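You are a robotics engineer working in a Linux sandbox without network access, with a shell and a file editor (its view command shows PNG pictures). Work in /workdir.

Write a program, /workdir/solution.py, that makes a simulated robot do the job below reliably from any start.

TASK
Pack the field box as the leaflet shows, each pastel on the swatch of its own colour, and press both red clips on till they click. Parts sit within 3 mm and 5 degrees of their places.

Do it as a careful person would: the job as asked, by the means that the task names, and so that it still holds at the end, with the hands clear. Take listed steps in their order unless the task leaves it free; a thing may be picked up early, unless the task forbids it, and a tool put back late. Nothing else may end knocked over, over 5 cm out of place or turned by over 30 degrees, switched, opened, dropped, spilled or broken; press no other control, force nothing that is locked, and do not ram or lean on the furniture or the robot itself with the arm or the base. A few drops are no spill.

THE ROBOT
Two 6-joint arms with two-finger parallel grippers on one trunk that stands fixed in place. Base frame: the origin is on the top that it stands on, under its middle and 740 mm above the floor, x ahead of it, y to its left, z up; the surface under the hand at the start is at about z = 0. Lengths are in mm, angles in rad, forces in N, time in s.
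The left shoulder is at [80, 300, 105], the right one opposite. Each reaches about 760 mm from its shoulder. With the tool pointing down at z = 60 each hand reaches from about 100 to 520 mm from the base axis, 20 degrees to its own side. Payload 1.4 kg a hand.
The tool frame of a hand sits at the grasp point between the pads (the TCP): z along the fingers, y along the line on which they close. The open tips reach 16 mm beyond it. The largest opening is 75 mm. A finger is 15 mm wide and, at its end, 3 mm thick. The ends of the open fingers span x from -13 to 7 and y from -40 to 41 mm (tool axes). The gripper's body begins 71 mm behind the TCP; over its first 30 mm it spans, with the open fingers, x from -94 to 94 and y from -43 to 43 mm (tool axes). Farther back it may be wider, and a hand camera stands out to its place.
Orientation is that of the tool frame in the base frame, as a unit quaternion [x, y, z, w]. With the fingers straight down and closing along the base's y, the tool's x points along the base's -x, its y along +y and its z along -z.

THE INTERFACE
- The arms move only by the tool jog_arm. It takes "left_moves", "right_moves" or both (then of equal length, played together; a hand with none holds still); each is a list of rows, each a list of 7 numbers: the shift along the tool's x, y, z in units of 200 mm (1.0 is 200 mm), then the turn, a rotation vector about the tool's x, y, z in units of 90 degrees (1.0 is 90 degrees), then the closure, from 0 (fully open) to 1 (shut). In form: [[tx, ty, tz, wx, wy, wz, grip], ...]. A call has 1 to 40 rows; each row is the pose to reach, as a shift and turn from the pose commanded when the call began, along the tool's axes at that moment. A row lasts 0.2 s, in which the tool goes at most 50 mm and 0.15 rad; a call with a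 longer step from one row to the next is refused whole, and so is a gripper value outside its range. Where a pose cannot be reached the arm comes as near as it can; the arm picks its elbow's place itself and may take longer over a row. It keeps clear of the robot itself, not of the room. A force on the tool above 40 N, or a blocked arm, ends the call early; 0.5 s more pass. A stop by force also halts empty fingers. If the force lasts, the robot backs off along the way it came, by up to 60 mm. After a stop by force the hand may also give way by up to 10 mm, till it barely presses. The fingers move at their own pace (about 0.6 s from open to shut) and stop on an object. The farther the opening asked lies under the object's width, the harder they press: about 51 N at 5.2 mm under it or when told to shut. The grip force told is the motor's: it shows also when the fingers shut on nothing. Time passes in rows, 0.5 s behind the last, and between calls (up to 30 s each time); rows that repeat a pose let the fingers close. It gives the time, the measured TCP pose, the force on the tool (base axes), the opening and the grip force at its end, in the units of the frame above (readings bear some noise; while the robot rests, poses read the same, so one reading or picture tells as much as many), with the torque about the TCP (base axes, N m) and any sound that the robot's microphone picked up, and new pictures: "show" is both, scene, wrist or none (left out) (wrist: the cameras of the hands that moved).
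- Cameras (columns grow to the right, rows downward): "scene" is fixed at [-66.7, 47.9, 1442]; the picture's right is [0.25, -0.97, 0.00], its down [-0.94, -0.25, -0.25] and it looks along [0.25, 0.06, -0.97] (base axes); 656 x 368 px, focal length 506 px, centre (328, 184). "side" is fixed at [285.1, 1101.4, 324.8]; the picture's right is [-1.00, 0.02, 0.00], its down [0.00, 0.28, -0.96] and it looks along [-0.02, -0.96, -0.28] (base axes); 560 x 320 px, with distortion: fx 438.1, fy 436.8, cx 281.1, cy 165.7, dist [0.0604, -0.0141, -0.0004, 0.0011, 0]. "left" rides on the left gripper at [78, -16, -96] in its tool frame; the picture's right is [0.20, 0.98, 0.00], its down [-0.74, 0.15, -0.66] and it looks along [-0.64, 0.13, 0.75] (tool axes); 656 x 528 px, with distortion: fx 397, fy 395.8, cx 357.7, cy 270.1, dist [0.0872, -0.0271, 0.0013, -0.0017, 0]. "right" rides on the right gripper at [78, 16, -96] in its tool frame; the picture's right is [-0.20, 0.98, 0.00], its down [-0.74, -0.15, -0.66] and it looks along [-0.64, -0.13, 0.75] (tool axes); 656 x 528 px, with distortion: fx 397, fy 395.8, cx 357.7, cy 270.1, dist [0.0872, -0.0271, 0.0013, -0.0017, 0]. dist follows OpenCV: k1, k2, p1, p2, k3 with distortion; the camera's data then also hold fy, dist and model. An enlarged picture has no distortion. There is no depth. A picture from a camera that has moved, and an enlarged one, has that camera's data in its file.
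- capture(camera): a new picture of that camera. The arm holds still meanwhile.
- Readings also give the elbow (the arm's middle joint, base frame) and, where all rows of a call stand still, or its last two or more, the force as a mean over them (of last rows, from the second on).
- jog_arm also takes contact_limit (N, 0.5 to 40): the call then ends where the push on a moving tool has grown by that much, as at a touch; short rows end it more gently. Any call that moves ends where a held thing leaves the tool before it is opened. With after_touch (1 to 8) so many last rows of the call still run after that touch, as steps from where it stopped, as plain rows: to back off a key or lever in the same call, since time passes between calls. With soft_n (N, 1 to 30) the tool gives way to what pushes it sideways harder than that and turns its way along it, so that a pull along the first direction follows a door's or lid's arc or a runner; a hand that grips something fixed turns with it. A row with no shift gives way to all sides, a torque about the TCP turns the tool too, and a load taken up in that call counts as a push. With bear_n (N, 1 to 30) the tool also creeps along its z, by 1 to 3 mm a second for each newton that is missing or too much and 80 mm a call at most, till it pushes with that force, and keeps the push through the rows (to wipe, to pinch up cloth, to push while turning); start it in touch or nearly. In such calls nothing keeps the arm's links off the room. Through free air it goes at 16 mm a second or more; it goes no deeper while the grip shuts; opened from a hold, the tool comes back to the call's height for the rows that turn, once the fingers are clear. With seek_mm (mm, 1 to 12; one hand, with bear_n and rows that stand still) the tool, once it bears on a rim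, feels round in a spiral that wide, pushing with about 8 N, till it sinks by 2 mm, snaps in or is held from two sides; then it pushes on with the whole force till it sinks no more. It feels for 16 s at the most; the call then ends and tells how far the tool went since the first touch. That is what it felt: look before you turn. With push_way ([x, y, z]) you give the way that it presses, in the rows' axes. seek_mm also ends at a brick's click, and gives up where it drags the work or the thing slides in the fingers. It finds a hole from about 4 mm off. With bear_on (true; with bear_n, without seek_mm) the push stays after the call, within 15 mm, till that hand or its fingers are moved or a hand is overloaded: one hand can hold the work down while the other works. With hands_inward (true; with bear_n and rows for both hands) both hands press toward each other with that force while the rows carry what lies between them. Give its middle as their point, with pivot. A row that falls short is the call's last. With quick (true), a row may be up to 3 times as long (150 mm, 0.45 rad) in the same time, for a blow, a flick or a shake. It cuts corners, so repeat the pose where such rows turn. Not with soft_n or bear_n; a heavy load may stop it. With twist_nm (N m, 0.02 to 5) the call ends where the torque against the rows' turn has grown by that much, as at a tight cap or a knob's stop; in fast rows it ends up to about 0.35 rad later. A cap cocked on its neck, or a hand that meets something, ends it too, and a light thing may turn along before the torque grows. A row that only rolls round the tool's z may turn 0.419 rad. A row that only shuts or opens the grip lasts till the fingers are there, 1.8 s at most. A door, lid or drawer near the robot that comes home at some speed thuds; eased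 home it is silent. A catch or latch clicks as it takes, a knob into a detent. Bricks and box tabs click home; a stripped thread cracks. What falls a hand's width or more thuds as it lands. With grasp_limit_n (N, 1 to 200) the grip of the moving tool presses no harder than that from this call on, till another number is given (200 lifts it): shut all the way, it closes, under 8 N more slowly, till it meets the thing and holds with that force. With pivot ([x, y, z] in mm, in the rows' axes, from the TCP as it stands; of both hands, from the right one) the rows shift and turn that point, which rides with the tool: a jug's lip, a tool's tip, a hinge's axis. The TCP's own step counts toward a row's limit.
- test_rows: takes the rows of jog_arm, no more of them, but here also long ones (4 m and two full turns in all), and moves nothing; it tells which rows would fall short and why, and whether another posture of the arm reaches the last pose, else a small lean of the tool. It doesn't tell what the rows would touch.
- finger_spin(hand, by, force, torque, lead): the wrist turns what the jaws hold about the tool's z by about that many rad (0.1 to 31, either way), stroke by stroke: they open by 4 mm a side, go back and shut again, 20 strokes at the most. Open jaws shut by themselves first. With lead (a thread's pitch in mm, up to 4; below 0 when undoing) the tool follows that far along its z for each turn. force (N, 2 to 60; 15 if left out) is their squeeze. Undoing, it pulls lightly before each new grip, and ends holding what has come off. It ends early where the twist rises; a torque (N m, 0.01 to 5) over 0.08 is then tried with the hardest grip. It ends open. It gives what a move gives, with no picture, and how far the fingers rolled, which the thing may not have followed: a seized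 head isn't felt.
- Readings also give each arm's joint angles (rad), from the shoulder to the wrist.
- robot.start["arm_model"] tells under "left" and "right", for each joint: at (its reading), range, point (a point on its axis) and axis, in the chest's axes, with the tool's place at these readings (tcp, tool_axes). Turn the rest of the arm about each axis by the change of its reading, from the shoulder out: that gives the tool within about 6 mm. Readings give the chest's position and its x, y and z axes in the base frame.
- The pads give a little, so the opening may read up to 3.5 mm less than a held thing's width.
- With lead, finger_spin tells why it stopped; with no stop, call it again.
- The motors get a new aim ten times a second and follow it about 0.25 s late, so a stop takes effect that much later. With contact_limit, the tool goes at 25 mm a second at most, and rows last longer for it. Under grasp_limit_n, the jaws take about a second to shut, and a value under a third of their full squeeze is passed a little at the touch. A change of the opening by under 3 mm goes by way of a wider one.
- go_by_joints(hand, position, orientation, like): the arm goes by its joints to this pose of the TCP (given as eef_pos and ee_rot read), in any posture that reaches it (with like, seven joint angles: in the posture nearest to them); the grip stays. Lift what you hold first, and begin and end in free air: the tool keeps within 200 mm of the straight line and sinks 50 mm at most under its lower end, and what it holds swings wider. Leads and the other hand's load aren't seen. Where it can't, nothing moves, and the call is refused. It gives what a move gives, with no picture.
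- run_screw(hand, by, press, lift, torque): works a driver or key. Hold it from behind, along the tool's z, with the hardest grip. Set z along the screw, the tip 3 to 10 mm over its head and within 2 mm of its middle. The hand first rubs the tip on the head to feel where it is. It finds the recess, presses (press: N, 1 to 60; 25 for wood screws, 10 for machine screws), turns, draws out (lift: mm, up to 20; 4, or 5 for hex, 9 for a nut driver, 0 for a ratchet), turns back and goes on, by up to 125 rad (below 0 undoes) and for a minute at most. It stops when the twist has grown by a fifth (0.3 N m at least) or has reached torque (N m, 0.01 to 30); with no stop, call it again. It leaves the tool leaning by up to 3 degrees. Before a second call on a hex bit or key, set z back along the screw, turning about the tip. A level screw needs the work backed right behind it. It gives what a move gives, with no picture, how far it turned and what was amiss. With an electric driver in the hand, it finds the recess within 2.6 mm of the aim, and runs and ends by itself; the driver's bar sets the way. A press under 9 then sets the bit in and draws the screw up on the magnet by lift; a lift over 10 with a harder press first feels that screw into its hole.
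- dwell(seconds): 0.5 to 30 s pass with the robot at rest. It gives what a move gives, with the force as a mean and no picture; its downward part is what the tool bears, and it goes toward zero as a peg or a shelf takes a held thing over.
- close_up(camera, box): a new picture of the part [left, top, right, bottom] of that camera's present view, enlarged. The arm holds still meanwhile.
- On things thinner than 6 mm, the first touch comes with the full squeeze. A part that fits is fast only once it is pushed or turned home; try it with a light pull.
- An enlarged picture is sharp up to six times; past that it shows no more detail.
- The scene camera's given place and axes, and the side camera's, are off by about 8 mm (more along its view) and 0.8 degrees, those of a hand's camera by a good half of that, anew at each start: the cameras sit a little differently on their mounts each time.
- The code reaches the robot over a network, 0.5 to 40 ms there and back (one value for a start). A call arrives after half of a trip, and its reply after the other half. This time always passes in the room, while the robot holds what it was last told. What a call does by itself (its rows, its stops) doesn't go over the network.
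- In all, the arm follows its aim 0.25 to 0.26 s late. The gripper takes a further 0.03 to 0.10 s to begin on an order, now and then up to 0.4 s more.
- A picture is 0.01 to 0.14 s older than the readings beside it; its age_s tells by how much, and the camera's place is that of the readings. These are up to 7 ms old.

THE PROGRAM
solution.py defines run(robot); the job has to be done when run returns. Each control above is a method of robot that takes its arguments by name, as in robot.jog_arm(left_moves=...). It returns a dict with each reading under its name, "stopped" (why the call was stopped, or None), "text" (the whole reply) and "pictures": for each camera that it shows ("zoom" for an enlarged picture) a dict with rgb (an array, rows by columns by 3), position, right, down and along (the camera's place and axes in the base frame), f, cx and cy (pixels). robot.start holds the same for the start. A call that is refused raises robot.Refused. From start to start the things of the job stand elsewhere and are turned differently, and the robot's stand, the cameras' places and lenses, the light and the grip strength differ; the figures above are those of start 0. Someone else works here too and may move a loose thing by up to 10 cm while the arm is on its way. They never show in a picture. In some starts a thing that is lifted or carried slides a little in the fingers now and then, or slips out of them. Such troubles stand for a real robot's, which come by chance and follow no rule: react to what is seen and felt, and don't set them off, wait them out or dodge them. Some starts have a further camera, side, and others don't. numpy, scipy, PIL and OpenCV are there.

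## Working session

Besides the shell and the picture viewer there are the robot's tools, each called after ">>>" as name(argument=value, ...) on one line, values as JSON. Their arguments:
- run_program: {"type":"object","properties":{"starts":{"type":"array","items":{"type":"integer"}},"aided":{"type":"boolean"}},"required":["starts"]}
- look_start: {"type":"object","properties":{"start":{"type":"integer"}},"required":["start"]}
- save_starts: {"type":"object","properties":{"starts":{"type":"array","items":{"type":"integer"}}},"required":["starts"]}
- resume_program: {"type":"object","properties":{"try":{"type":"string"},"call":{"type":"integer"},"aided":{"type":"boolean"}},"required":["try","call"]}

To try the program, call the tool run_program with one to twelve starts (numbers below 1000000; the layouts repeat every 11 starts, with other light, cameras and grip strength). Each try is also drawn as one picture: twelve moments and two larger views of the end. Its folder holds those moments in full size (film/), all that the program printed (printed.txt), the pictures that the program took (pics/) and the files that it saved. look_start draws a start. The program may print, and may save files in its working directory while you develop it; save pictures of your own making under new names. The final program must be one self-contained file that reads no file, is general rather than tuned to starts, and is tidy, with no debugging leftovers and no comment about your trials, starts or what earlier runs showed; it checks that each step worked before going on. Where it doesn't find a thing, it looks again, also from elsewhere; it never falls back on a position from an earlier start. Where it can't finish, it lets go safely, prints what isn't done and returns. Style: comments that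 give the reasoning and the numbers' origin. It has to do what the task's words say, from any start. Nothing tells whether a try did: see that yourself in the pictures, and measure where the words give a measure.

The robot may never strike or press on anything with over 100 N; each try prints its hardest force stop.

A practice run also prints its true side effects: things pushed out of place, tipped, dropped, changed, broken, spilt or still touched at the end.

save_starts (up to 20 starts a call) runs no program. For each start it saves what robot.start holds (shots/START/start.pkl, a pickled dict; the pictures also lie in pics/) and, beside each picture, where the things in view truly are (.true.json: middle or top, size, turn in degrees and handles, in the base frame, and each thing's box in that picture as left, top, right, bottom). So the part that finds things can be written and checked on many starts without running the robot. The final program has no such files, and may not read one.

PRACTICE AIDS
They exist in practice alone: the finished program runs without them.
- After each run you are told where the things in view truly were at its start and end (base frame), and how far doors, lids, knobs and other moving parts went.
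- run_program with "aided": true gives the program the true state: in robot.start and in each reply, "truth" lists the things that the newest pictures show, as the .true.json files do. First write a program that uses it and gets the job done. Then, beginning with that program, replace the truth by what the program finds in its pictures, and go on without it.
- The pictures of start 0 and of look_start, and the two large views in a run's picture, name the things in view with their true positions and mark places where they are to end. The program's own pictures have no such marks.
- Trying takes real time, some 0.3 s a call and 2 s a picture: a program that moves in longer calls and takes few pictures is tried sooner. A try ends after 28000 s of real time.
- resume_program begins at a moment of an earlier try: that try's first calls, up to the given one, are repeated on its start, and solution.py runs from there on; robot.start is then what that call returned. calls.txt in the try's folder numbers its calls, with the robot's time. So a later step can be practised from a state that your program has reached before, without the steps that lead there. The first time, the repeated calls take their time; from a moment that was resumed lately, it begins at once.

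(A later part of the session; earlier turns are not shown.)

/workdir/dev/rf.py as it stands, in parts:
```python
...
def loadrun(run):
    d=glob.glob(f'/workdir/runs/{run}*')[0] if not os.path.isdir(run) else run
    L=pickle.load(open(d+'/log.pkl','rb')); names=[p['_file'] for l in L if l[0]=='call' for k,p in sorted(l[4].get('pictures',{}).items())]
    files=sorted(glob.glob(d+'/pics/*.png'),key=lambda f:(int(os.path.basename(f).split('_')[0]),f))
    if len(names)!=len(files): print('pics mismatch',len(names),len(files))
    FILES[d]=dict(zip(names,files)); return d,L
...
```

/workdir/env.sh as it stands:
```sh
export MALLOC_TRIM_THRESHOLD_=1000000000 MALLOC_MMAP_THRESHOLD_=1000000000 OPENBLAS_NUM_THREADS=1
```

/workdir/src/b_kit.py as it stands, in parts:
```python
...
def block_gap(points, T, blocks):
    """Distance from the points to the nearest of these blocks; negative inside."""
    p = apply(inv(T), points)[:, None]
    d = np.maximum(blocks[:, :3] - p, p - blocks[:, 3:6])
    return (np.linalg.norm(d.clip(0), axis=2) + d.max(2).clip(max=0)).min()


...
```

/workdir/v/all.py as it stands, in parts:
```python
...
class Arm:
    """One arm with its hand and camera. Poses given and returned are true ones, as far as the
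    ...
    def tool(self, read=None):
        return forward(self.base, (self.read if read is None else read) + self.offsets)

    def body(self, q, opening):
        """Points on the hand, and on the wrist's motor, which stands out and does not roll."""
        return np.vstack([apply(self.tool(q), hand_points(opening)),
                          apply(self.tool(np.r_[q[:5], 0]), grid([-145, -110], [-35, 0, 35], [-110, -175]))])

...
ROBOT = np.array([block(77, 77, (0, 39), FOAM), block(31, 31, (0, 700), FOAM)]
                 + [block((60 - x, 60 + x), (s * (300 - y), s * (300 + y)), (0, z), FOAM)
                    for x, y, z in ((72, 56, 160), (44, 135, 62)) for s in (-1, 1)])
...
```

```bash
cd /workdir; cat src/g_job.py src/h_work.py
```

```text
# ---------------------------------------------------------------- taking stock

class Survey(Scene):
    """Keeps the scene up to date with the scene camera, and the arms true to it."""

    def __init__(self, robot):
        super().__init__()
        self.robot, self.arms = robot, [Arm(robot, 'left'), Arm(robot, 'right')]
        self.fix = np.eye(4)        # corrects the scene camera's given pose

    def photograph(self, low, high, enlarged=True):
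        """A plan of a region, from close-ups that have about the plan's own resolution."""
        picture = self.robot.capture(camera='scene')['pictures']['scene']
        whole = View.of(picture, self.fix @ camera_pose(picture))
        points = grid(*np.linspace(low, high, 30).T, [Plan.LEVEL])
        reach = np.min([np.linalg.norm(points - arm.base, axis=1) for arm in self.arms], 0)
        pixels = whole.project(points[whole.sees(points) & (reach < 620)])
        full = np.array(whole.valid.shape[::-1])
        size = full * min(Plan.PIXEL * whole.focal[0] / whole.T[2, 3], 1)
        first, span = pixels.min(0), np.ptp(pixels, axis=0)
        count, views = np.ceil(span / (size - 6)), [whole]
        for index in grid(*map(np.arange, count)) if enlarged else []:
            corner = (first + span * (index + 0.5) / count - size / 2).clip(0, full - size)
            if ((pixels > corner) & (pixels < corner + size)).all(1).sum() > 3:
                reply = self.robot.close_up(camera='scene', box=[int(v) for v in (*corner, *(corner + size))])
                views.append(View.of(reply['pictures']['zoom'], whole.T))
        return Plan(views, low, high)

    def find_box(self, plan):
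        """From straight above the box's height and tilt hardly show, so they stay as a hand has
        measured them unless others fit clearly better."""
        blocks = np.vstack([BOX, self.contents()])
        guesses = [T for _, T in plan.rectangles(np.array(block(144, 84, (0, RIM), WALNUT)), 5)]
        if self.box is not None:    # its ends look alike, and nobody turns it by a quarter turn
            guesses = [T @ turn(z=180 * (T[:3, 0] @ self.box[:3, 0] < 0)) for T in guesses]
        fit = max((fit_blocks([plan], blocks, T, spread(3, 3, 4, 2, 2, 1), reach=5) for T in guesses),
                  key=lambda f: f.support)
        for T in [] if self.box is None else [self.box, levelled(fit.T, self.box)]:
            level = fit_blocks([plan], blocks, T, spread(3, 3, 0.2, 0.1, 0.1, 1))
            if level.support > max(fit.support - 0.1, 0.5):
                fit = level
                break
        if fit.support < 0.5:
            raise Setback('the box is not in sight')
        self.box = fit.T

    def read_swatches(self):
        """Turn the box's frame the leaflet's way round, and seat each pastel on its swatch.
        Where the colours leave a doubt of under two deviations, the leaflet decides."""
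        pastels = [p for p in self.parts if p.kind == 'pastel']
        seen = np.array(swatch_colours(self.plan, self.box))
        costs = colour_distance(seen[:, None], np.array([swatch_colour(p) for p in pastels]))
        if np.trace(costs[::-1]) < np.trace(costs):
            self.box, costs = self.box @ turn(z=180), costs[::-1]
        order = linear_sum_assignment(costs - 2 * np.eye(len(pastels)))[1]
        first = self.parts.index(pastels[0])
        for k, (x, y) in enumerate(POCKETS):
            self.parts[first + k] = pastels[order[k]]
            pastels[order[k]].seat = pose((x, y, SWATCH))

    def follow_box(self, plan):
        """Find the box anew, and with it whatever lies loose in it."""
        riders, before = [p for p in self.parts if self.in_box(p)], self.box
        self.find_box(plan)
        for part in riders:
            part.T = self.box @ inv(before) @ part.T
        for arm in self.arms:
            arm.box = self.box

    def survey(self, kinds=('cover', 'clip', 'divider', 'pastel'), wide=False):
        """Swing the arms out of view and find the box and the loose parts, big ones first so
        that their handles are not taken for pastels. The kit lies mostly to the left."""
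        self.arms[0].rest(2.3)
        self.arms[1].rest()
        if self.box is None or wide:
            self.find_box(self.photograph((-20, -800), (740, 800), enlarged=False))
        middle, half = (0, 920) if wide else (self.box[1, 3] * 0.5 + 100, 640)
        self.plan = self.photograph((-160 if wide else -20, middle - half), (740, middle + half))
        self.follow_box(self.plan)
        if kinds:
            self.plan.rule_out(self.box, BOX_HULL)
        for kind in kinds:
            parts = [p for p in self.parts if p.kind == kind and not p.packed and not self.in_box(p)]
            for part, T in zip(parts, sightings(self.plan, parts) if parts else []):
                if T is not None:       # else a hand will look where it was last seen
                    part.T = T
                    self.plan.rule_out(T, part.blocks)
        self.racks = self.racks or [p.T for p in self.parts if p.kind == 'divider' and p.T is not None]
        self.plan.map_clutter()

    def viewpoints(self, arm, count):
        """Readings from which this hand sees much of the box, as unlike each other as can be.
        The arm is not calibrated yet and may be 30 mm off, so they keep 45 mm clear."""
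        points = apply(self.box, grid(np.linspace(-140, 140, 9), np.linspace(-80, 80, 5), [FOAM_TOP]))
        options = []
        for x, y, z, yaw, lean, tilt in grid(np.arange(-160, 161, 80), np.arange(-240, 241, 80), [115, 150],
                                             [-60, -30, 0, 30, 60], [0, -20], [-12, 0, 12]):
            place = np.r_[self.box[:2, 3] + [x, y], z]
            out = place - arm.base
            T = pose(place) @ turn(z=np.degrees(np.arctan2(out[1], out[0]))) @ turn(x=tilt, y=lean) @ turn(z=yaw) @ DOWN
            q = arm.joints(T, 0.1)
            if q is not None and np.hypot(*out[:2]) > 150:
                p = apply(inv(T @ arm.mount), points)       # the fingers fill the picture's lower half
                seen = (abs(p[:, 0]) < 0.7 * p[:, 2]) & (abs(p[:, 1] / p[:, 2] + 0.3) < 0.35) & (p[:, 2] > 0)
                options.append((seen.mean(), q))
        most = max((share for share, _ in options), default=0)
        options = [q for share, q in sorted(options, key=lambda o: -o[0]) if share > 0.6 * most
                   and self.room(arm.body(q, 75)[::3]) > 45]
        chosen = options[:1]
        while len(chosen) < min(count, len(options)):
            chosen.append(max(options, key=lambda q: np.linalg.norm((q - chosen) * [2, 3, 3, 2, 2, 0.7], axis=1).min()))
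        return chosen[:1] + sorted(chosen[1:], key=lambda q: q[5])

    def solve_offsets(self, sights, guess, doubt):
        """The joints' offsets and the box's pose that explain all (arm, readings, box in the
        camera's frame). Play and sag leave some 2 mm and 0.4 degrees unexplained."""
        def misfit(x):
            box = guess @ nudge(x[12:])
            for arm, offsets in zip(self.arms, x[:12].reshape(2, 6)):
                arm.offsets = offsets
            return np.concatenate([x[:12] / 0.04, x[12:] / doubt] + [
                gap(box, arm.tool(q) @ arm.mount @ seen) / spread(2, 2, 2, 0.4, 0.4, 0.4) for arm, q, seen in sights])
        x = least_squares(misfit, np.zeros(18), x_scale=np.r_[[0.01] * 12, 3, 3, 3, [0.01] * 3], loss='soft_l1', f_scale=2).x
        misfit(x)
        self.box = guess @ nudge(x[12:])

    def calibrate(self):
        """Let both hands look at the box from several postures. That gives each joint's offset,
        each camera's mount and exposure, and the error in the scene camera's pose."""
        self.survey(kinds=())
        self.read_swatches()
        before, sights, doubt = self.box, [], spread(20, 20, 8, 2, 2, 1.5)
        for arm, count in zip(self.arms, (5, 4)):
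            pictures, gains = [self.robot.start['pictures'][arm.name]], []
            arm.open_to(75)
            for q in self.viewpoints(arm, count):
                arm.travel(q, look=True)
                pictures.append(arm.reply['pictures'][arm.name])
                view = arm.view()
                T = match_box(view, self.box, self.box_in_colour(), spread(25, 25, 15, 3, 3, 3) / (2 if gains else 1))
                view = View.of(pictures[-1], view.T, camera_gain(view, T))
                view.hide(arm.tool(), hand_solids(75))
                fit = fit_blocks([view], BOX, T, spread(2, 2, 5, 2, 2, 1), reach=5)
                if fit.support > 0.6:
                    gains.append(camera_gain(view, fit.T))
                    sights.append((arm, arm.read, inv(view.T) @ fit.T))
                    self.solve_offsets(sights, before, doubt)
            if len(gains) < 2 or not arm.fit_mount(pictures):
                raise Setback(f'the {arm.name} hand does not see the box or its own fingers')
            arm.gain = np.median(gains, 0)
            arm.rest()
        self.solve_offsets(sights, before, doubt)
        if self.box[2, 2] > np.cos(np.radians(2.5)):    # so nothing is under it: it lies on the board
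            self.solve_offsets(sights, levelled(before, pose((0, 0, BOARD_TOP))), spread(20, 20, 0.7, 0.1, 0.1, 1.5))
        true, self.box = self.box, before
        self.find_box(self.photograph(before[:2, 3] - 280, before[:2, 3] + 280))
        if np.linalg.norm(self.box[:2, 3] - before[:2, 3]) > 5:
            raise Setback('the box was moved meanwhile')
        middle = (0, 0, FOAM_TOP)
        change = pose(apply(true, middle)) @ turn(z=heading(true) - heading(before)) @ pose(-apply(before, middle))
        self.fix, self.box = change @ self.fix, true


# ---------------------------------------------------------------- handling the parts

def stray(part, T, seat):
    """How far a part at T is from a seat: its corners' greatest sideways and upward miss."""
    points = corners(part.blocks)[0, ::2]
    miss = apply(inv(seat) @ T, points) - points
    return np.linalg.norm(miss[:, :2], axis=1).max(), miss[:, 2].max()


def apparent(view, part, T, seat):
    """The same miss for its top corners, across the line of sight, which a picture tells best."""
    top = corners(part.blocks)[0, 1::2]
    sight, miss = unit(apply(seat, top) - view.T[:3, 3]), apply(T, top) - apply(seat, top)
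    return np.linalg.norm(np.cross(miss, sight), axis=1).max()


def way_in(part, end):
    """A part's poses on its way into the box, in its seat's frame.

    Covers and clips go straight down their chamfers. The places of dividers and pastels have
    none at their ends and are only some 2 mm longer than they, which is the way that the camera
    judges worst. So one end goes in first, short of its wall, slides up to that, and then the
    other end comes down. A step is that end's shift and height, and the slant in degrees.
    """
    if part.kind == 'pastel':
        steps = ([(-2, 11, 5)] + [(-4, height, 10) for height in (11, 9, 7.5, 6, 4.5, 2, 0)]
                 + [(shift, 0, 10) for shift in (-1, 2, 4)] + [(4, 0, angle) for angle in (8, 6, 4, 2)]
                 + [(shift, -1, 0) for shift in (4, 2, 0)])
    elif part.kind == 'divider':    # its grooves are 4 mm deep, so it cannot stay as far short
        steps = ([(-1, 36, 2.5)] + [(-1.5, height, 5) for height in (36, 34.5, 33, 31.5, 30, 28.5, 27, 25)]
                 + [(shift, 25, 5) for shift in (0.5, 2, 3)] + [(3, 25, angle) for angle in (4, 3, 2, 1, 0)]
                 + [(max(height - 13, 0) / 4, height, 0) for height in range(23, -2, -3)])
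    else:
        steps = [(0, height, 0) for height in (*(part.entry + np.linspace(3, -5, 7)), *range(part.entry - 5, 0, -4), -1)]
    tip = np.array([end * part.hold[3], 0, 0])
    return [pose(tip + [end * shift, 0, height]) @ turn(y=end * angle) @ pose(-tip) for shift, height, angle in steps]


class Job(Survey):
    """The map stays as the scene camera gives it, since that keeps neighbours true to each
    other. What a hand sees differs from it by that arm's errors and steers only that hand."""

    def __init__(self, robot):
        super().__init__(robot)
        self.setbacks = 0       # how many there have been in a row
        self.presses = {}       # for each clip on the box: which arm pressed it, and from where

    def make_way(self, arm):
        """Park the other arm, and cruise 20 mm over the highest thing; cloths reach 50 mm."""
        top = max([apply(T, corners(blocks))[..., 2].max() for T, blocks in self.things()] + [50])
        for other in self.arms:
            other.cruise = top + 20
            if other is not arm and other.aim[0] * other.side < 0.8:
                other.rest()

    def spot(self, view, part):
        """Search a hand's whole picture for a part, on the ground and at three levels in the box."""
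        middle = view.on_level(view.centre * [1, 0.7], 0)[:2]
        plan = Overhead([view], middle - 240, middle + 240)
        taken = [p.T if p.T is not None else self.box @ p.seat for p in self.parts if p.T is not None or p.packed]
        rivals = [p.mark[6:9] for p in self.parts if p.kind == part.kind and p.T is None and not p.packed]
        best = 0.7, None
        for ground in (BOARD_TOP / 2, *(self.box[2, 3] + np.array([SWATCH + 4, SWATCH + 17, RIM]))):
            for _, T in plan.rectangles(part.mark, 25, ground):
                colour, mottle = paint(view, apply(T, top_points(part)))
                inside = (abs(apply(inv(self.box), T[:3, 3])[:2]) < (150, 90)).all()
                if (mottle > 2 or inside != (ground > BOARD_TOP) or likeness(colour, part.mark[6:9]) < 0.5
                        or colour_distance(colour, part.mark[6:9]) > colour_distance(colour, np.array(rivals)).min()):
                    continue
                fit = fit_blocks([view], part.blocks, T, spread(2, 2, 5, 6, 6, 3))
                if (fit.support > best[0] and fit.count > 30 and fit.T[2, 3] > ground - 10
                        and all(np.linalg.norm(gap(other, fit.T)[:3]) > 12 for other in taken)):
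                    best = fit.support, fit.T
        return best[1]

    def hunt(self, part):
        """Look for a part that the scene camera does not show with the hands' cameras, first
        where it was lost. Each look takes in some 300 by 200 mm."""
        start = self.box[:2, 3] if part.last is None else part.last
        places = [start, *sorted(grid([110, 290, 470], np.arange(-340, 641, 196)), key=lambda p: np.linalg.norm(p - start))]
        for place in places:
            arm = min(self.arms, key=lambda a: abs(np.linalg.norm(place - a.base[:2]) - 350) - 40 * a.side)
            self.make_way(arm)
            arm.open_to(75)
            out = place - arm.base[:2]
            T = pose((*(arm.base[:2] + unit(out) * np.linalg.norm(out).clip(200, 450)), 130))
            arm.travel(self.lookout(arm, T, np.degrees(np.arctan2(out[1], out[0])) + np.array([0, 45, -45])), look=True)
            view = arm.view()
            for T, blocks in self.things(box=BOX):
< truncated lines 253-323 >
... False
        if not -3 < arm.opening - grasp.width < 2:
            raise Setback(f'the fingers missed the {part.name}')
        part.shunned.clear()
        pull = 0
        if self.pinned(part):       # lifting would overturn the box, so draw it out lengthwise
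            pull = 35 * np.sign(part.T[:3, 0] @ (part.T[:3, 3] - apply(self.box, self.over_box(part)).mean(0)))
        # The pads square the part up in three ways; in the others it keeps the hand's miss.
        arm.taken = arm.held = nudge(gap(arm.tool(), T @ grasp.reach) * [1, 0, 1, 0, 1, 0]) @ grasp.held
        arm.part, arm.width, part.origin, part.T = part, grasp.width, part.T @ pose((pull, 0, 0)), None
        if pull:
            arm.go(arm.line(T @ pose((pull, 0, 0)) @ grasp.reach, 2.5))
        return arm

    def see_load(self, arm, view):
        """Find how the part sits in the fingers. Along the pads it is off by up to 2 mm and
        2 degrees from how it was taken. That it has slid farther is believed only if the picture
        shows it clearly, which a dark pastel between dark fingers seldom does."""
        blocks, tool = arm.part.blocks, arm.tool()
        across = abs(arm.held[1, :2]) > 0.7

        def fit_within(slack, swing=0, drop=0):
            doubt = spread(*np.where(across, 0.5, slack), slack, *np.where(across, slack, 1), 1)
            guess = tool @ pose((0, 0, drop)) @ turn(y=swing) @ arm.taken
            return fit_blocks([view], blocks, guess, doubt, normal=across.argmax())
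        fit = fit_within(2)
        if fit.support < 0.9:       # a divider is seen so nearly end on that it needs more starts
            starts = grid([2], [-9, 9], [0, 5]) if arm.part.kind == 'divider' else []
            slid = max((fit_within(*start) for start in [[5], *starts]), key=lambda f: f.support)
            if slid.support > min(max(fit.support + 0.1, 0.8), fit.support + 0.35):
                fit, arm.taken = slid, inv(tool) @ slid.T
        if fit.support < 0.2:
            raise Setback(f'the {arm.part.name} is not in the fingers as it should be')
        if fit.support > 0.5:
            arm.held = inv(tool) @ fit.T
        view.hide(tool @ arm.held, corners(blocks))

    def see_box(self, arm, view, doubt):
        """Packed dividers and covers have little play, so they serve as marks too. The box's
        height and tilt are measured only where much of it is in view, and else kept."""
        marks, others = np.vstack([BOX, self.contents(KINDS[::2])]), self.contents(KINDS[1::2])
        guess = levelled(arm.box, self.box)
        fit = fit_blocks([view], marks, guess, spread(doubt, doubt, 2, 0.2, 0.2, doubt / 3), others)
        if fit.count > 350 and fit.support < (0.85 if doubt > 2 else 0.7):
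            free = [fit_blocks([view], marks, guess @ pose((0, 0, rise)), spread(doubt + 1, doubt + 1, 4, 2, 2, 1.5), others)
                    for rise in (-4, 0, 4)]
            fit = max(fit, *free, key=lambda f: f.support - 0.04 * (f in free))
        closed = any(p.packed for p in self.parts if p.kind == 'cover')     # no colours to go by then
        if fit.support < 0.5 or (not closed and pocket_off(view, fit.T, self.box_in_colour())):
            raise Setback('the box is not where it was')
        arm.box = fit.T
        if fit.count > 500 and fit.support > 0.72:
            self.box = self.box @ nudge(gap(self.box, levelled(self.box, fit.T)) / 2)

    def see_both(self, arm, doubt=2):
        view = arm.view()
        self.see_load(arm, view)
        self.see_box(arm, view, doubt)

    def let_go(self, arm):
        arm.open_to(arm.width + 8)
        arm.grip()
        arm.part = None
        arm.rise()

    def set_down(self, arm):
        part = arm.part
        self.make_way(arm)
        T = self.free_spot(arm, self.arms)
        arm.travel(arm.lifted(arm.near(T @ inv(arm.held))), look=True)
        try:
            self.see_load(arm, arm.view())
        except Setback:
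            pass        # the arm is soft enough to set it down however it hangs
        path = arm.line(pose((0, 0, -4)) @ T @ inv(arm.held), 12)
        arm.drive(path + path[-1:] * 2)
        part.T = T
        part.regrips += 1
        self.let_go(arm)

    def abandon(self, arm):
        """As a last resort, lower the load where it is till it rests on something, and let go."""
        points = apply(arm.tool() @ arm.held, corners(arm.part.blocks)).reshape(-1, 3)
        sink = next((s for s in range(0, 400, 4) if self.room(points - [0, 0, s]) < 0), np.inf)
        path = arm.line(pose((0, 0, -min(sink, points[:, 2].min()))) @ arm.tool(), 12)
        arm.drive(path + path[-1:] * 2)
        self.let_go(arm)

    def lower(self, arm, seat):
        """Line the part up just over its opening, lower it, and tell whether it went in.

        The aims swing by a little more than the joints' friction meanwhile, so that the box can
        guide it. After a miss they shift by a little more than the play, to one side and then to
        the other: for a pastel across, for the others, whose sides have chamfers, along the view."""
        part = arm.part
        for _ in range(4):
            goal = arm.box @ seat @ pose((0, 0, part.entry + 4)) @ inv(arm.held)
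            arm.go(arm.line(goal, 15), look=True)
            self.see_both(arm)
            if stray(part, goal @ arm.held, arm.box @ seat)[0] < 1:
                break
        shift = (0, -1.3, 1.3)[part.misses % 3]
        hand = inv(arm.held) @ pose((0, shift, 0) if part.kind == 'pastel' else (shift, 0, 0))
        ends = [np.sign(arm.held[0, 0])] if part.kind == 'divider' else [1, -1]     # the end in view
        ways = [[arm.box @ seat @ T @ hand for T in way_in(part, end)] for end in ends]
        way = min(ways, key=lambda way: self.hand_cost(arm, way[len(way) // 2], arm.width, part))
        path = [arm.near(T) + 1.2 * arm.FRICTION * (-1) ** k for k, T in enumerate(way)]
        arm.drive(path + [arm.near(arm.box @ seat @ pose((0, 0, -1.5)) @ inv(arm.held))] * 2, look=True)
        if arm.clicked:
            return True
        if part.kind != 'divider':      # its groove hides its end; on the rim it holds the hand 10 mm up
            self.see_both(arm)
        aside, above = stray(part, arm.tool() @ arm.held, arm.box @ seat)
        return aside < 8 and above < min(part.entry - 2.5, 7.5)     # else an end may be on the rim

    def press(self, arm):
        """Press a clip on with the open fingertips, beside its handle. Fingers that grip it may
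        pull it loose again, which takes only some 8 N. The arm gives 0.75 N for each mm that its
        aim lies too deep: about 12, 16 and 22 N here."""
        arm.open_to(arm.width + 8)
        arm.grip()
        rest = arm.tool(arm.aim)
        for depth in (16, 22, 30):
            path = arm.line(pose((0, 0, -depth)) @ rest, 3)
            arm.drive(path + path[-1:] * 2)
            if arm.clicked:
                break
        arm.go(arm.line(rest, 8))

    def fastened(self):
        return sum(arm.clicks for arm in self.arms)

    def fasten(self):
        """Press the clips anew if the sounds tell that one is loose; they do not tell which."""
        clips = [part for part in self.presses if part.packed]
        for part in clips:
            if self.fastened() < len(clips):
                arm, aim = self.presses[part]
                self.make_way(arm)
                arm.open_to(75)
                arm.travel(aim, settle=True)
                arm.clicked, arm.width = False, 2 * part.hold[3]
                self.press(arm)
                arm.rise()
        if self.fastened() < len(clips):
            raise Setback('a clip has not clicked')

    def inspect(self, arm, part, seat):
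        """Look at a part in the box from its side, where a raised end shows best."""
        arm.open_to(75)
        arm.travel(self.lookout(arm, arm.box @ seat, [90, -90]), look=True)
        view, others = arm.view(), moved(np.vstack([BOX, self.contents()]), inv(seat))
        bare = arm.view()
        bare.hide(arm.box @ seat, corners(part.blocks))
        self.see_box(arm, bare, 3)
        seat = arm.box @ seat
        snug = fit_blocks([view], part.blocks, seat, spread(0.7, 0.5, 1, 1, 0.5, 0.5), others, start=seat, reach=2)
        loose = fit_blocks([view], part.blocks, seat, spread(2, 1.5, 4, 3, 3.5, 1.5), others, normal=1)
        fit = loose if loose.support > snug.support + 0.1 else snug
        if fit.support < 0.45 or apparent(view, part, fit.T, seat) > 2.4:
            part.T = self.box @ inv(arm.box) @ (fit.T if fit.support > 0.45 else seat)
            part.misses += 1
            raise Setback(f'the {part.name} does not sit right')

    def insert(self, arm, seat):
        """Bring the held part to its seat, let go and look whether it sits there."""
        part = arm.part
        arm.travel(arm.lifted(arm.near(arm.box @ seat @ pose((0, 0, part.entry + 4)) @ inv(arm.held))), look=True)
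        self.see_both(arm, 5)
        for _ in range(3):
            if self.seating(arm, part, arm.held, arm.width)[0] > 25:
                return      # it has turned in the fingers
            if self.lower(arm, seat):
                break
            part.misses += 1
        else:
            return
        part.T = self.box @ seat
        if part.kind == 'clip':
            self.presses[part] = arm, arm.aim
            self.press(arm)
        # Until it has been looked at, it may stand on the rim.
        arm.cruise = max(arm.cruise, self.box[2, 3] + RIM + part.blocks[:, 5].max() + 8)
        self.let_go(arm)
        if not arm.clicked:
            self.inspect(arm, part, seat)
        part.T, part.packed = None, True

    def holder(self, part):
        return next((arm for arm in self.arms if arm.part is part), None)

    def empty_hands(self, but=None):
        for arm in self.arms:
            if arm.part not in (None, but):
                self.set_down(arm)

    def locate(self, part):
        self.empty_hands(but=part)
        if part.T is None and not self.holder(part):
            self.hunt(part)

    def pack(self, part):
        """Pack a part, by way of a free spot where it must change hands or grips."""
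        for _ in range(3):
            self.locate(part)
            arm = self.holder(part) or self.pick(part)
            self.make_way(arm)
            cost, seat = self.seating(arm, part, arm.held, arm.width)
            if cost < 3 * REGRIP:
                self.insert(arm, seat)
            if part.packed:
                return
            self.set_down(arm)
        raise Setback(f'no grip on the {part.name} serves to pack it')

    def secure(self, part):
        """Make sure that a part is found and that the box does not rest on it."""
        self.locate(part)
        if self.pinned(part):
            self.pick(part)
            self.box = levelled(self.box, pose((0, 0, BOARD_TOP)))
            self.empty_hands()
            self.survey()

    def free_hand(self, arm):
        """After a setback: find out what a closed hand has, and open it unless that is a free part."""
        part, arm.part = arm.part, None
        arm.grip()
        if part and arm.clicked and part.kind == 'clip':    # lifting it would lift the box
            part.T, part.packed = None, True
            self.presses.setdefault(part, (arm, arm.aim))
        elif part and arm.closure == 1 and arm.holding():
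            if arm.reply[arm.name + '_contact_force'][2] > -3.5:    # a part alone reads 2 N at most
                arm.part = part
                return
            part.T = self.box @ part.seat       # the box hangs on it, so put both down again
            sink = (arm.tool() @ arm.held)[2, 3] - part.T[2, 3]
            arm.drive(arm.line(pose((0, 0, -sink)) @ arm.tool(), 4))
        elif part:
            part.last = arm.tool()[:2, 3]
        arm.width = arm.opening
        self.let_go(arm)

    def recover(self, thorough):
        """Get the hands clear, then look at everything anew. A part that is still held stays so
        at first, as the box may have been moved onto a spot that was free."""
        for arm in self.arms:
            if arm.balks:
                arm.edge_away()
            if arm.part or arm.closure == 1:
                self.free_hand(arm)
        for arm in self.arms:
            if arm.part:
                arm.rest()
                try:
                    self.follow_box(self.photograph(self.box[:2, 3] - 320, self.box[:2, 3] + 320))
                finally:
                    if thorough:
                        self.set_down(arm)
        if self.plan is not None and not any(arm.part for arm in self.arms):
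            self.survey(wide=thorough)

    def insist(self, tries, step, *arguments):
        """Try a step so many times and tell whether it worked. After a setback nothing is tried
        until the scene has been taken in again. A picture with nothing to fit in it may also
        upset the arithmetic, which counts as a setback."""
        for _ in range(tries):
            try:
                if self.setbacks:
                    self.recover(thorough=self.setbacks > 1)
                step(*arguments)
                self.setbacks = 0
                return True
            except (Setback, self.robot.Refused, ValueError, TypeError, IndexError, cv2.error) as trouble:
                print('Setback:', trouble)
                self.setbacks += 1
        return False

    def prepare(self):
        for arm in self.arms:
            arm.sync()
        self.calibrate()
        self.survey()

    def work(self):
        """Follow the leaflet. No step begins before the one before it is complete."""
        if self.insist(3, self.prepare):
            for part in self.parts:
                self.insist(2, self.secure, part)
            for kind in KINDS:
                if kind in KINDS[2:]:       # the pastels have left room to set things down
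                    self.insist(2, self.survey)
                parts = [p for p in self.parts if p.kind == kind]
                for part in parts * 2:
                    if self.setbacks < 12:      # else three parts in a row have failed
                        self.insist(4, lambda: part.packed or self.pack(part))
                if not all(p.packed for p in parts):
                    break
        self.insist(3, self.empty_hands)
        for arm in self.arms:
            if arm.part:
                self.setbacks = 0       # recovering may be just what fails
                self.insist(1, self.abandon, arm)
        self.insist(2, self.fasten)
        for arm in self.arms:
            self.insist(2, arm.rest)
        left = [p.name for p in self.parts if not p.packed]
        if left:
            print('Not packed:', ', '.join(left))
        elif self.fastened() < len(self.presses):
            print('All is packed, but a clip has not clicked.')
        else:
            print('All is packed, and both clips have clicked.')


def run(robot):
    Job(robot).work()
```

```bash
cd /workdir; sed -n 85,165p src/h_work.py; cat dev/hook.py; cat dev/ed.py; cat dev/ov.sh
```

```text
            out = place - arm.base[:2]
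            T = pose((*(arm.base[:2] + unit(out) * np.linalg.norm(out).clip(200, 450)), 130))
            arm.travel(self.lookout(arm, T, np.degrees(np.arctan2(out[1], out[0])) + np.array([0, 45, -45])), look=True)
            view = arm.view()
            for T, blocks in self.things(box=BOX):
                view.hide(T @ pose((0, 0, -3)), corners(blocks))
            part.T = self.spot(view, part)
            if part.T is not None:
                return
        raise Setback(f'the {part.name} is nowhere to be seen')

    def sight(self, arm, part, guess, doubt):
        """A loose part's pose by the hand's picture; None where it shows too poorly."""
        view = arm.view()
        for T, blocks in self.things(part, BOX):
            if np.linalg.norm(T[:3, 3] - part.T[:3, 3]) < 250:
                view.hide(guess @ inv(part.T) @ T, corners(blocks))
        if view.sees(apply(guess, top_points(part))).mean() < 0.35:
            return None
        fit = fit_blocks([view], part.blocks, guess, spread(doubt, doubt, 2, 1.5, 1.5, 1.5))
        if fit.support < 0.6:
            wider = fit_blocks([view], part.blocks, guess, 2.5 * spread(doubt, doubt, 2, 1.5, 1.5, 1.5))
            fit = max(fit, wider, key=lambda f: f.support - 0.1 * (f is wider))
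        if fit.support > 0.45:
            return fit.T
        if fit.support < 0.2 or doubt > 3:      # from close by, the hand's shadow dims the edges
            part.T, part.last = None, part.T[:2, 3]
            part.absent.append(part.last)
            raise Setback(f'the {part.name} is not where it was')
        return None

    def choose(self, part):
        """The cheapest way to take a part that the robot agrees to, with 3 mm to spare for the
        hand's own measure, and more where that kind of grasp has failed."""
        for arm, grasp in itertools.islice(self.options(part, self.arms), 150):
            self.make_way(arm)
            arm.open_to(grasp.opening)
            if arm.reaches(part.T @ grasp.reach, 3 + part.shunned.get((arm, grasp.side), 0)):
                return arm, grasp
        raise Setback(f'no arm gets at the {part.name}')

    def approach(self, arm, part, grasp):
        """Bring the hand high over a part, and tell where the part is by its picture."""
        arm.travel(arm.lifted(arm.near(part.T @ grasp.reach)), look=True)
        T = self.sight(arm, part, part.T, 5)
        if T is None:       # it lies behind a wall, so look along that
            arm.travel(self.lookout(arm, part.T, [grasp.side + 90, grasp.side - 90]), look=True)
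            T = self.sight(arm, part, part.T, 5)
        return part.T if T is None else T

    def close_in(self, arm, part, grasp, T):
        """Look again from just above the part, and bring the fingers round it."""
        rise = pose((0, 0, part.hold[5] - part.tip + 7))
        for _ in range(3):
            arm.travel(arm.near(rise @ T @ grasp.reach), look=True)
            before, T = T, self.sight(arm, part, T, 2.5)
            T = before if T is None else T
            if np.linalg.norm(gap(before, T)[:3]) < 5:
                break
        above = arm.near(rise @ T @ grasp.reach)
        arm.go([above] + arm.line(T @ grasp.reach, 10, above), settle=True)
        return T

    def pick(self, part):
        """Take a part and tell which arm has it. A kind of grasp that fails is used less readily."""
        for _ in range(2):
            arm, grasp = self.choose(part)
            key = arm, grasp.side
            part.shunned[key] = part.shunned.get(key, 0) + 4
            T = self.approach(arm, part, grasp)
            if stray(part, T, part.T)[0] < 15:      # more than the arm's error: it has been moved
                break
            part.T = T
        T = self.close_in(arm, part, grasp, T)
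        arm.grip(part.force)
        arm.clicked = False
        if not -3 < arm.opening - grasp.width < 2:
            raise Setback(f'the fingers missed the {part.name}')
        part.shunned.clear()
        pull = 0
        if self.pinned(part):       # lifting would overturn the box, so draw it out lengthwise


# ================= DEV HOOK
import pickle as _pk, time as _tm, traceback as _tb, sys as _sys
np.set_printoptions(precision=2,suppress=True,linewidth=200)
_LOG=[]; _N=[0]; _T0=_tm.time(); _TXT=open('trace.txt','w')
def _p(*a): print(f'[{_N[0]}]',*a,file=_TXT,flush=True)
def _who(n=2):
    f=_sys._getframe(n); o=[]
    while f and len(o)<3:
        if f.f_code.co_name[0] not in '_<' and f.f_code.co_name not in('go','drive','travel','fit_blocks'): o.append(f.f_code.co_name)
        f=f.f_back
    return '<'.join(o[:2])
def _six(d): return '(%.1f %.1f %.1f | %.1f %.1f %.1f)'%(*d[:3],*np.degrees(d[3:]))
class _Rec:
    def __init__(s,robot):
        s._r=robot; s.start=robot.start; s.Refused=robot.Refused; s._note('start',{},robot.start)
    def _note(s,name,kw,r):
        for k,p in r.get('pictures',{}).items(): p['_file']=f'{_N[0]:03d}_{k}'
        _LOG.append(('call',_N[0],name,kw,{k:({c:{a:b for a,b in p.items() if a!='rgb'} for c,p in v.items()} if k=='pictures' else v) for k,v in r.items()}))
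    def __getattr__(s,name):
        f=getattr(s._r,name)
        def call(**kw):
            _N[0]+=1; r=f(**kw); s._note(name,kw,r); ('heard' in r and r['heard']!='snap') and _p('SOUND',r['heard']); return r
        return call
_of=View.of.__func__
def _vof(cls,picture,T=None,gain=1.0):
    v=_of(cls,picture,T,gain); v._meta={a:b for a,b in picture.items() if a!='rgb'}; return v
View.of=classmethod(_vof)
_fb=fit_blocks
def fit_blocks(views,blocks,guess,doubt,others=None,**o):
    t=_tm.process_time(); f=_fb(views,blocks,guess,doubt,others,**o); v=views[0]
    if hasattr(v,'_meta'):
        _LOG.append(('fit',_N[0],_who(),dict(meta=v._meta,T=v.T,gain=v.gain,solids=list(v.solids),blocks=blocks,guess=guess,doubt=doubt,others=others,o=o,out=f.T,support=f.support)))
        sd=np.sqrt(np.diag(np.linalg.inv(f.sure+np.diag(doubt**-2.)))) 
        _p('  fit',_who(),'sup %.2f n%d'%(f.support,f.count),'d',_six(gap(guess,f.T)),'sd',_six(sd),'t%.1f'%(_tm.process_time()-t))
    return f
_dr=Arm.drive
def _drive(s,path,look=False):
    try: _dr(s,path,look)
    finally:
        T=s.tool(); G=s.tool(path[-1]); R=s.reply
        snd=['HEARD '+str(R['heard'])] if 'heard' in R else []
        _p(s.name[0],_who(),'n%d'%len(path),'at',T[:3,3].round(),'err',_six(np.r_[T[:3,3]-G[:3,3],rotvec(T[:3,:3]@G[:3,:3].T)]),'F',np.round(R[s.name+'_contact_force']),'w%.1f'%s.opening,'t%.0f'%R['time_s'],*snd)
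Arm.drive=_drive
_gr=Arm.grip
def _grip(s,force=None):
    _gr(s,force); _p(s.name[0],'grip',force,'at',s.tool()[:3,3].round(),'w%.1f'%s.opening,'f%.0f'%s.reply[s.name+'_gripper_force'])
Arm.grip=_grip
_re=Arm.reaches
_ea=Arm.edge_away
def _edge(s): _p('EDGE',s.name,s.balks); _ea(s)
Arm.edge_away=_edge
def _reach(s,T,m):
    r=_re(s,T,m); r or _p('  REFUSED',s.name[0],T[:3,3].round(),str(_LOG[-1][4]['text'])[:110]); return r
Arm.reaches=_reach
_ap=apparent
def apparent(view,part,T,seat):
    a=_ap(view,part,T,seat); _p('SEATED',part.name,round(a,1)); return a
_lo=Job.lower
def _lower(s,arm,seat):
    r=_lo(s,arm,seat); _p('LOWER' if r else 'MISSED',arm.part.name,'%.1f %.1f'%stray(arm.part,arm.tool()@arm.held,arm.box@seat)); return r
Job.lower=_lower
_hu=Job.hunt
def _hunt(s,part):
    _p('HUNT',part.name); _hu(s,part); _p('HUNT found',part.T[:3,3].round(),np.degrees(rotvec(part.T[:3,:3])).round())
Job.hunt=_hunt
_si=Setback.__init__
def _sinit(s,*a): _si(s,*a); _p('SETBACK',*a)
Setback.__init__=_sinit
_so=Survey.solve_offsets
def _solve(s,sights,guess,doubt):
    _so(s,sights,guess,doubt); _p('offsets',*[np.degrees(a.offsets).round(1) for a in s.arms],'box',s.box[:3,3].round(1),np.degrees(rotvec(s.box[:3,:3])).round(1))
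    if len(sights)>=8 and doubt[2]<1:
        for arm,q,seen in sights: _p('    res',arm.name[0],q.round(2),_six(gap(s.box,arm.tool(q)@arm.mount@seen)))
Survey.solve_offsets=_solve
_sv=Survey.survey
def _survey(s,*a,**k):
    _sv(s,*a,**k); _LOG.append(('survey',_N[0],dict(fix=s.fix,box=s.box,parts=[(p.name,p.T,p.packed) for p in s.parts]))); P=s.plan; img=P.raw[...,::-1].copy(); img[P.clutter==0]//=2; img[P.leaflets>0]//=np.array([1,2,2],np.uint8)
    for T,b in s.things():
        cv2.polylines(img,[cv2.convexHull(P.project(apply(T,corners(b))).reshape(-1,2).astype(np.int32))],True,(0,255,255),1)
    cv2.imwrite('plan_%03d.jpg'%_N[0],np.rot90(img).copy())
    _p('survey box',s.box[:3,3].round(1),round(heading(s.box),1),'missing',[p.name for p in s.parts if p.T is None and not p.packed])
Survey.survey=_survey
_ch=Job.choose
def _choose(s,part):
    a,g=_ch(s,part); _p('CHOOSE',part.name,a.name,'at',part.T[:3,3].round(),'side',g.side,'pitch',g.pitch,'cost %.1f'%g.cost,'open %.0f'%g.opening,'room %.1f'%s.room(apply(part.T@g.reach,hand_points(g.opening)),part)); return a,g
Job.choose=_choose
def _state(j):
    r=lambda a:np.round(a,6).tolist()
    return dict(fix=r(j.fix),box=r(j.box),racks=[r(T) for T in j.racks],parts=[(p.name,r(p.seat),p.packed) for p in j.parts],arms=[(r(a.offsets),r(a.mount),r(a.gain),r(a.aim),a.closure) for a in j.arms])
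_pack=Job.pack
def _pk2(s,part):
    _LOG.append(('state',_N[0],_state(s))); _p('PACK',part.name); return _pack(s,part)
Job.pack=_pk2
def _resume(S):
    ai=Arm.__init__
    def init(s,robot,name):
        class R: start=dict(robot.start,pictures={name:dict(position=[0,0,0],right=[1,0,0],down=[0,1,0],along=[0,0,1])})
        ai(s,R,name); s.robot=robot
    Arm.__init__=init
    def prepare(j):
        j.fix,j.box,j.racks=np.array(S['fix']),np.array(S['box']),[np.array(T) for T in S.get('racks',[])]
        by={p.name:p for p in j.parts}; j.parts=[by[n] for n,_,_ in S['parts']]
        for p,(n,seat,packed) in zip(j.parts,S['parts']):
            p.packed=packed
            if p.kind=='pastel': p.seat=np.array(seat)
        for a,(o,m,g,aim,c) in zip(j.arms,S['arms']):
            a.offsets,a.mount,a.gain,a.closure=np.array(o),np.array(m),np.array(g),min(c,.9); a.sync()
        j.survey()
    Job.prepare=prepare
_run=run
def run(robot):
    try: _run(_Rec(robot))
    except BaseException: _p(_tb.format_exc()); print(_tb.format_exc()[-600:])
    finally:
        _pk.dump(_LOG,open('log.pkl','wb')); print('calls',_N[0],'real %.0f cpu %.0f'%(_tm.time()-_T0,_tm.process_time()))
def sub(f,a,b):
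    f=[x for x in __import__('glob').glob('/workdir/src/%s*.py'%f)][0] if len(f)==1 else f
    s=open(f).read(); assert s.count(a)==1,(f,s.count(a),a); open(f,'w').write(s.replace(a,b))
def span(f,a,b,new):
    f=[x for x in __import__('glob').glob('/workdir/src/%s*.py'%f)][0] if len(f)==1 else f
    s=open(f).read(); i=s.index(a); j=s.index(b,i) if b else len(s); open(f,'w').write(s[:i]+new+s[j:])
#!/bin/bash
# overview of a run: setbacks, surveys with missing parts, sounds, doubtful seats
for r in "$@"; do for d in /workdir/runs/$r*; do echo "== $(basename $d) $(tail -2 $d/printed.txt | tr '\n' ' ' | cut -c1-150)"; awk '/SETBACK|SOUND|Traceback|Error|MISSED|HUNT/ {print substr($0,1,110)} /survey box/ && !/missing \[\]/ && !/divider 1.*divider 2.*pink/ {print substr($0,1,140)} /SEATED/ {if ($NF>1.9) print}' $d/trace.txt; done; done
```

```bash
cd /workdir; cat src/a_geom.py; grep -n "def pocket_off" -A28 src/d_find.py src/c_fit.py; grep -n "^def fit_blocks" -A32 src/c_fit.py; cat dev/rs.py dev/rf.py
```

```text
"""Pack the field box: two dividers, twelve pastels, three covers, two clips.

The scene camera tells roughly where everything lies. The arms' readings are some degrees
off, so each arm is first calibrated on the box, and every grasp and every insertion is then
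steered by fitting block models of the parts to the edges in that hand's own picture.
Lengths are in mm, angles in rad unless a name or call says degrees.
"""
import heapq
import itertools

import cv2
import numpy as np
from scipy.optimize import least_squares, linear_sum_assignment
from scipy.spatial import ConvexHull
from scipy.spatial.transform import Rotation


class Setback(Exception):
    """A step did not work; the scene is looked at anew and the step tried again."""


# ---------------------------------------------------------------- poses (4 x 4 matrices)

def rot(vector):
    return cv2.Rodrigues(np.asarray(vector, float))[0]


def rotvec(R):
    return Rotation.from_matrix(R).as_rotvec()


def pose(place=(0, 0, 0), R=np.eye(3)):
    T = np.eye(4)
    T[:3, :3], T[:3, 3] = R, place
    return T


def turn(x=0, y=0, z=0):
    """A pure turn, given as a rotation vector in degrees."""
    return pose(R=rot(np.radians([x, y, z])))


def inv(T):
    return pose(-T[:3, :3].T @ T[:3, 3], T[:3, :3].T)


def apply(T, points):
    return np.asarray(points, float) @ T[:3, :3].T + T[:3, 3]


def nudge(step):
    """The pose for six numbers: a shift, then a rotation vector."""
    return pose(step[:3], rot(step[3:]))


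def gap(A, B):
    """The six numbers that lead from A to B, in A's axes."""
    D = inv(A) @ B
    return np.r_[D[:3, 3], rotvec(D[:3, :3])]


def spread(x, y, z, roll, pitch, yaw):
    """Standard deviations of a pose, given in mm and degrees."""
    return np.r_[x, y, z, np.radians([roll, pitch, yaw])]


def unit(v):
    return v / (np.linalg.norm(v, axis=-1, keepdims=True) + 1e-9)


def grid(*axes):
    return np.stack(np.meshgrid(*axes, indexing='ij'), -1).reshape(-1, len(axes))


def heading(T):
    return np.degrees(np.arctan2(T[1, 0], T[0, 0]))


def levelled(T, like):
    """T's place and heading, with the height and tilt of another pose."""
    return pose((*(T - like)[:2, 3], 0)) @ like @ turn(z=heading(T) - heading(like))


DOWN = turn(y=180)      # the tool with its fingers straight down, closing along y


src/d_find.py:216:def pocket_off(view, T, blocks):
src/d_find.py-217-    """Whether the box's colours fit better one pocket or one bay away, where edges look the same.
src/d_find.py-218-    What a shift takes out of view counts like a wrong match, of which some 60 % misfits."""
src/d_find.py-219-    misfits, counts = [], []
src/d_find.py-220-    for shift in ((0, 0, 0), (0, ROW, 0), (0, -ROW, 0), (BAY, 0, 0), (-BAY, 0, 0)):
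src/d_find.py-221-        points, colours = surface(view, T @ pose(shift), blocks)
src/d_find.py-222-        seen = view.colours(view.project(points))
src/d_find.py-223-        misfits.append(colour_misfit(np.log(seen + 15), np.log(colours + 15)) if len(points) > 100 else 1)
src/d_find.py-224-        counts.append(len(points) + 1)
src/d_find.py-225-    shares = (np.array(counts) / counts[0]).clip(max=1)
src/d_find.py-226-    return (shares * misfits + (1 - shares) * 0.6).min() < 0.88 * misfits[0]
src/d_find.py-227-
src/d_find.py-228-
src/d_find.py-229-def match_box(view, T, blocks, doubt):
src/d_find.py-230-    """The pose near T at which the box's colours fit the picture best. Its edges alone would not
src/d_find.py-231-    do from afar, since they repeat with the pockets. Random poses are tried, the best kept and
src/d_find.py-232-    varied, each time by less; a variation is sized by how far it moves the picture."""
src/d_find.py-233-    points, colours = surface(view, T, blocks)
src/d_find.py-234-    if len(points) < 50:
src/d_find.py-235-        return T
src/d_find.py-236-    random = np.random.default_rng(0)
src/d_find.py-237-    pick = random.permutation(len(points))[:350]
src/d_find.py-238-    points, colours = apply(inv(T), points[pick]), np.log(colours[pick] + 15).astype(np.float32)
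src/d_find.py-239-    rates = np.array([view.project(apply(T @ nudge(step / 100), points)) - view.project(apply(T, points))
src/d_find.py-240-                      for step in np.diag(doubt)]).reshape(6, -1) * 100
src/d_find.py-241-
src/d_find.py-242-    def misfit(image, steps):
src/d_find.py-243-        moves = steps * doubt
src/d_find.py-244-        placed = points @ Rotation.from_rotvec(moves[:, 3:]).as_matrix().transpose(0, 2, 1) + moves[:, None, :3]
251:def fit_blocks(views, blocks, guess, doubt, others=None, **options):
252-    return Fit(views, lambda v, T: Edges.of_blocks(v, T, blocks, others), guess, doubt, **options)
253-
254-
"""rebuild the Job of a run at a call"""
from rf import *
g=load(); globals().update({k:v for k,v in g.items() if k[0]!='_'})
def rebuild(run,n):
    d,L=loadrun(run); S=[l for l in L if l[0]=='state' and l[1]<=n][-1][2]; sv=[l for l in L if l[0]=='survey' and l[1]<=n][-1]
    class R: start=L[0][4]
    j=Job(R); j.fix,j.box,j.racks=np.array(S['fix']),np.array(S['box']),[np.array(T) for T in S['racks']]
    by={p.name:p for p in j.parts}; j.parts=[by[x[0]] for x in S['parts']]; Ts={x[0]:x[1] for x in sv[2]['parts']}
    for p,(nm,seat,packed) in zip(j.parts,S['parts']): p.packed=packed; p.seat=np.array(seat); p.T=Ts[nm]
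    for a,(o,m,gn,aim,c) in zip(j.arms,S['arms']): a.offsets,a.mount,a.gain,a.aim,a.box=np.array(o),np.array(m),np.array(gn),np.array(aim),j.box
    mid=j.box[1,3]*.5+100; j.plan=Plan(scene_views(g,d,L,sv[1],j.fix),(-20,mid-640),(740,mid+640)); j.plan.rule_out(j.box,BOX_HULL)
    for p in j.parts:
        if p.T is not None: j.plan.rule_out(p.T,p.blocks)
        if p.packed: p.T=None
    j.plan.map_clutter(); j.level_known=True
    return j,by
def why(j,arm,T,opening,part):
    q=arm.joints(T,0.06)
    if q is None: return 'joints %s'%(None if inverse(arm.base,T) is None else (inverse(arm.base,T)-arm.offsets).round(2))
    pts=arm.body(q,opening)
    return 'clut %.0f stands %s robot %.0f things %.0f low %.0f'%(j.plan.clutter_gap(pts),[round(block_gap(pts,*s)) for s in j.plan.stands],block_gap(pts,np.eye(4),ROBOT),min(block_gap(pts,*t) for t in j.things(part)),pts[:,2].min())
"""replay fits: rf.py RUN out.png call[,call..] [scale]"""
from lib import *
def loadrun(run):
    d=glob.glob(f'/workdir/runs/{run}*')[0] if not os.path.isdir(run) else run
    L=pickle.load(open(d+'/log.pkl','rb')); names=[p['_file'] for l in L if l[0]=='call' for k,p in sorted(l[4].get('pictures',{}).items())]
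    files=sorted(glob.glob(d+'/pics/*.png'),key=lambda f:(int(os.path.basename(f).split('_')[0]),f))
    if len(names)!=len(files): print('pics mismatch',len(names),len(files))
    FILES[d]=dict(zip(names,files)); return d,L
FILES={}
def pic(d,meta):
    p=dict(meta); p['rgb']=cv2.imread(FILES[d][meta['_file']])[...,::-1].copy(); return p
def mkview(g,d,a):
    v=g['View'].of(pic(d,a['meta']),a['T'],a['gain']); v.solids=list(a['solids']); return v
def six(d): return '(%.1f %.1f %.1f | %.1f %.1f %.1f)'%(*d[:3],*np.degrees(d[3:]))
def refit(g,d,a,**o):
    v=mkview(g,d,a); return v,g['fit_blocks']([v],a['blocks'],a['guess'],a['doubt'],a['others'],**{**a['o'],**o})
def tile(ims,cols):
    h=max(i.shape[0] for i in ims); w=max(i.shape[1] for i in ims)
    out=np.zeros((h*((len(ims)-1)//cols+1),w*min(cols,len(ims)),3),np.uint8)
    for k,i in enumerate(ims): out[k//cols*h:k//cols*h+i.shape[0],k%cols*w:k%cols*w+i.shape[1]]=i
    return out
if __name__=='__main__':
    g=load('abcde'); d,L=loadrun(sys.argv[1]); sc=float(sys.argv[3]) if len(sys.argv)>3 else 1; ims=[]
    for n in map(int,sys.argv[2].split(',')):
        img=None
        for l in L:
            if l[0]=='fit' and l[1]==n:
                v,f=refit(g,d,l[3]); print(n,l[2],'%.2f was %.2f'%(f.support,l[3]['support']),six(g['gap'](l[3]['guess'],f.T)))
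                img=show(g,v,[f],sc,img)
        if img is None: img=cv2.resize(cv2.imread([f for k,f in FILES[d].items() if k.startswith(f'{n:03d}_')][0]),None,fx=sc,fy=sc)
        img=img[:int(430*sc)].copy(); cv2.putText(img,str(n),(5,20),0,.7,(255,255,255),2); ims.append(img)
    cv2.imwrite('/workdir/v/r.png',tile(ims,max(1,int(2000/ims[0].shape[1]))))
def scene_views(g,d,L,n,fix=np.eye(4)):
    """views of the last scene capture at or before call n"""
    C=[l for l in L if l[0]=='call' and l[1]<=n]; k=max(i for i,l in enumerate(C) if l[2]=='capture'); V=[]
    for l in C[k:]:
        if l[2] not in('capture','close_up'): break
        p=pic(d,list(l[4]['pictures'].values())[0]); V.append(g['View'].of(p,V[0].T if V else fix@g['camera_pose'](p)))
    return V
```

```bash
cd /workdir/dev; . ../env.sh; cat > t80.py <<'E'
from rs import *
d,L=loadrun('031_start63'); S=[l for l in L if l[0]=='state'][-1][2]
class R: start=L[0][4]
a=Arm(R,'right')
for q in ([-.5,2.0,1.4],[-.6,2.05,1.45],[-.7,2.1,1.45],[-.6,2.1,1.45],[-.7,2.15,1.45],[-.8,2.15,1.45],[-.55,2.1,1.45]):
    o=[]
    for roll in (-2,-1,0,1,2):
        qq=np.r_[1.77,q,0,roll]
        o.append('post %.0f sh %.0f'%(min(block_gap(a.body(np.r_[s,qq[1:]],75),np.eye(4),ROBOT[1:2]) for s in np.arange(1.2,2.3,.1)),min(block_gap(a.body(np.r_[s,qq[1:]],75),np.eye(4),ROBOT[2:]) for s in np.arange(.87,2.3,.1))))
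    T=a.tool(np.r_[1.77,q,0,0])
    print(q,'tcp r %.0f z %.0f pitch %.0f'%(np.hypot(*(T[:3,3]-a.base)[:2]),T[2,3],np.degrees(np.arccos(-T[2,2]))),o)
E
python3 t80.py; sed -n 1,200p ../src/b_kit.py | grep -n "hand_solids" -A22 | head -70
```

```text
[-0.5, 2.0, 1.4] tcp r 148 z 170 pitch 14 ['post -6 sh 53', 'post 6 sh 39', 'post 6 sh 56', 'post 6 sh 39', 'post -3 sh 53']
[-0.6, 2.05, 1.45] tcp r 122 z 168 pitch 14 ['post 17 sh 42', 'post 32 sh 14', 'post 32 sh 30', 'post 32 sh 14', 'post 19 sh 42']
[-0.7, 2.1, 1.45] tcp r 108 z 165 pitch 17 ['post 34 sh 31', 'post 53 sh 1', 'post 53 sh 18', 'post 53 sh 1', 'post 34 sh 31']
[-0.6, 2.1, 1.45] tcp r 114 z 156 pitch 11 ['post 19 sh 28', 'post 34 sh 2', 'post 34 sh 21', 'post 34 sh 2', 'post 21 sh 28']
[-0.7, 2.15, 1.45] tcp r 101 z 152 pitch 14 ['post 36 sh 17', 'post 53 sh -5', 'post 53 sh 8', 'post 53 sh -5', 'post 36 sh 17']
[-0.8, 2.15, 1.45] tcp r 96 z 160 pitch 20 ['post 51 sh 19', 'post 72 sh -6', 'post 72 sh 4', 'post 72 sh -6', 'post 50 sh 19']
[-0.55, 2.1, 1.45] tcp r 116 z 151 pitch 8 ['post 14 sh 27', 'post 25 sh 4', 'post 25 sh 23', 'post 25 sh 4', 'post 15 sh 27']
157:def hand_solids(opening):
158-    """Convex pieces, as their corners in the tool frame, that block the hand camera's view."""
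159-    tip = np.r_[FINGER[1:10], [(7, 0, 16), (7, 0, -13.3), (-25, 6, -13.3)]]
160-    root = np.r_[FINGER[:2], FINGER[9:], [(7, 0, -13.3), (7, 0, -60), (7, 25, -60), (-85, 2, -46),
161-                                          (-85, 25, -55), (-25, 6, -13.3), (-85, 0, -60)]]
162-    body = grid([-140, -12], [-70, 70], [-58, -150])
163-    return [finger(p, s, opening) for p in (tip, root) for s in (-1, 1)] + [body]
164-
165-
```

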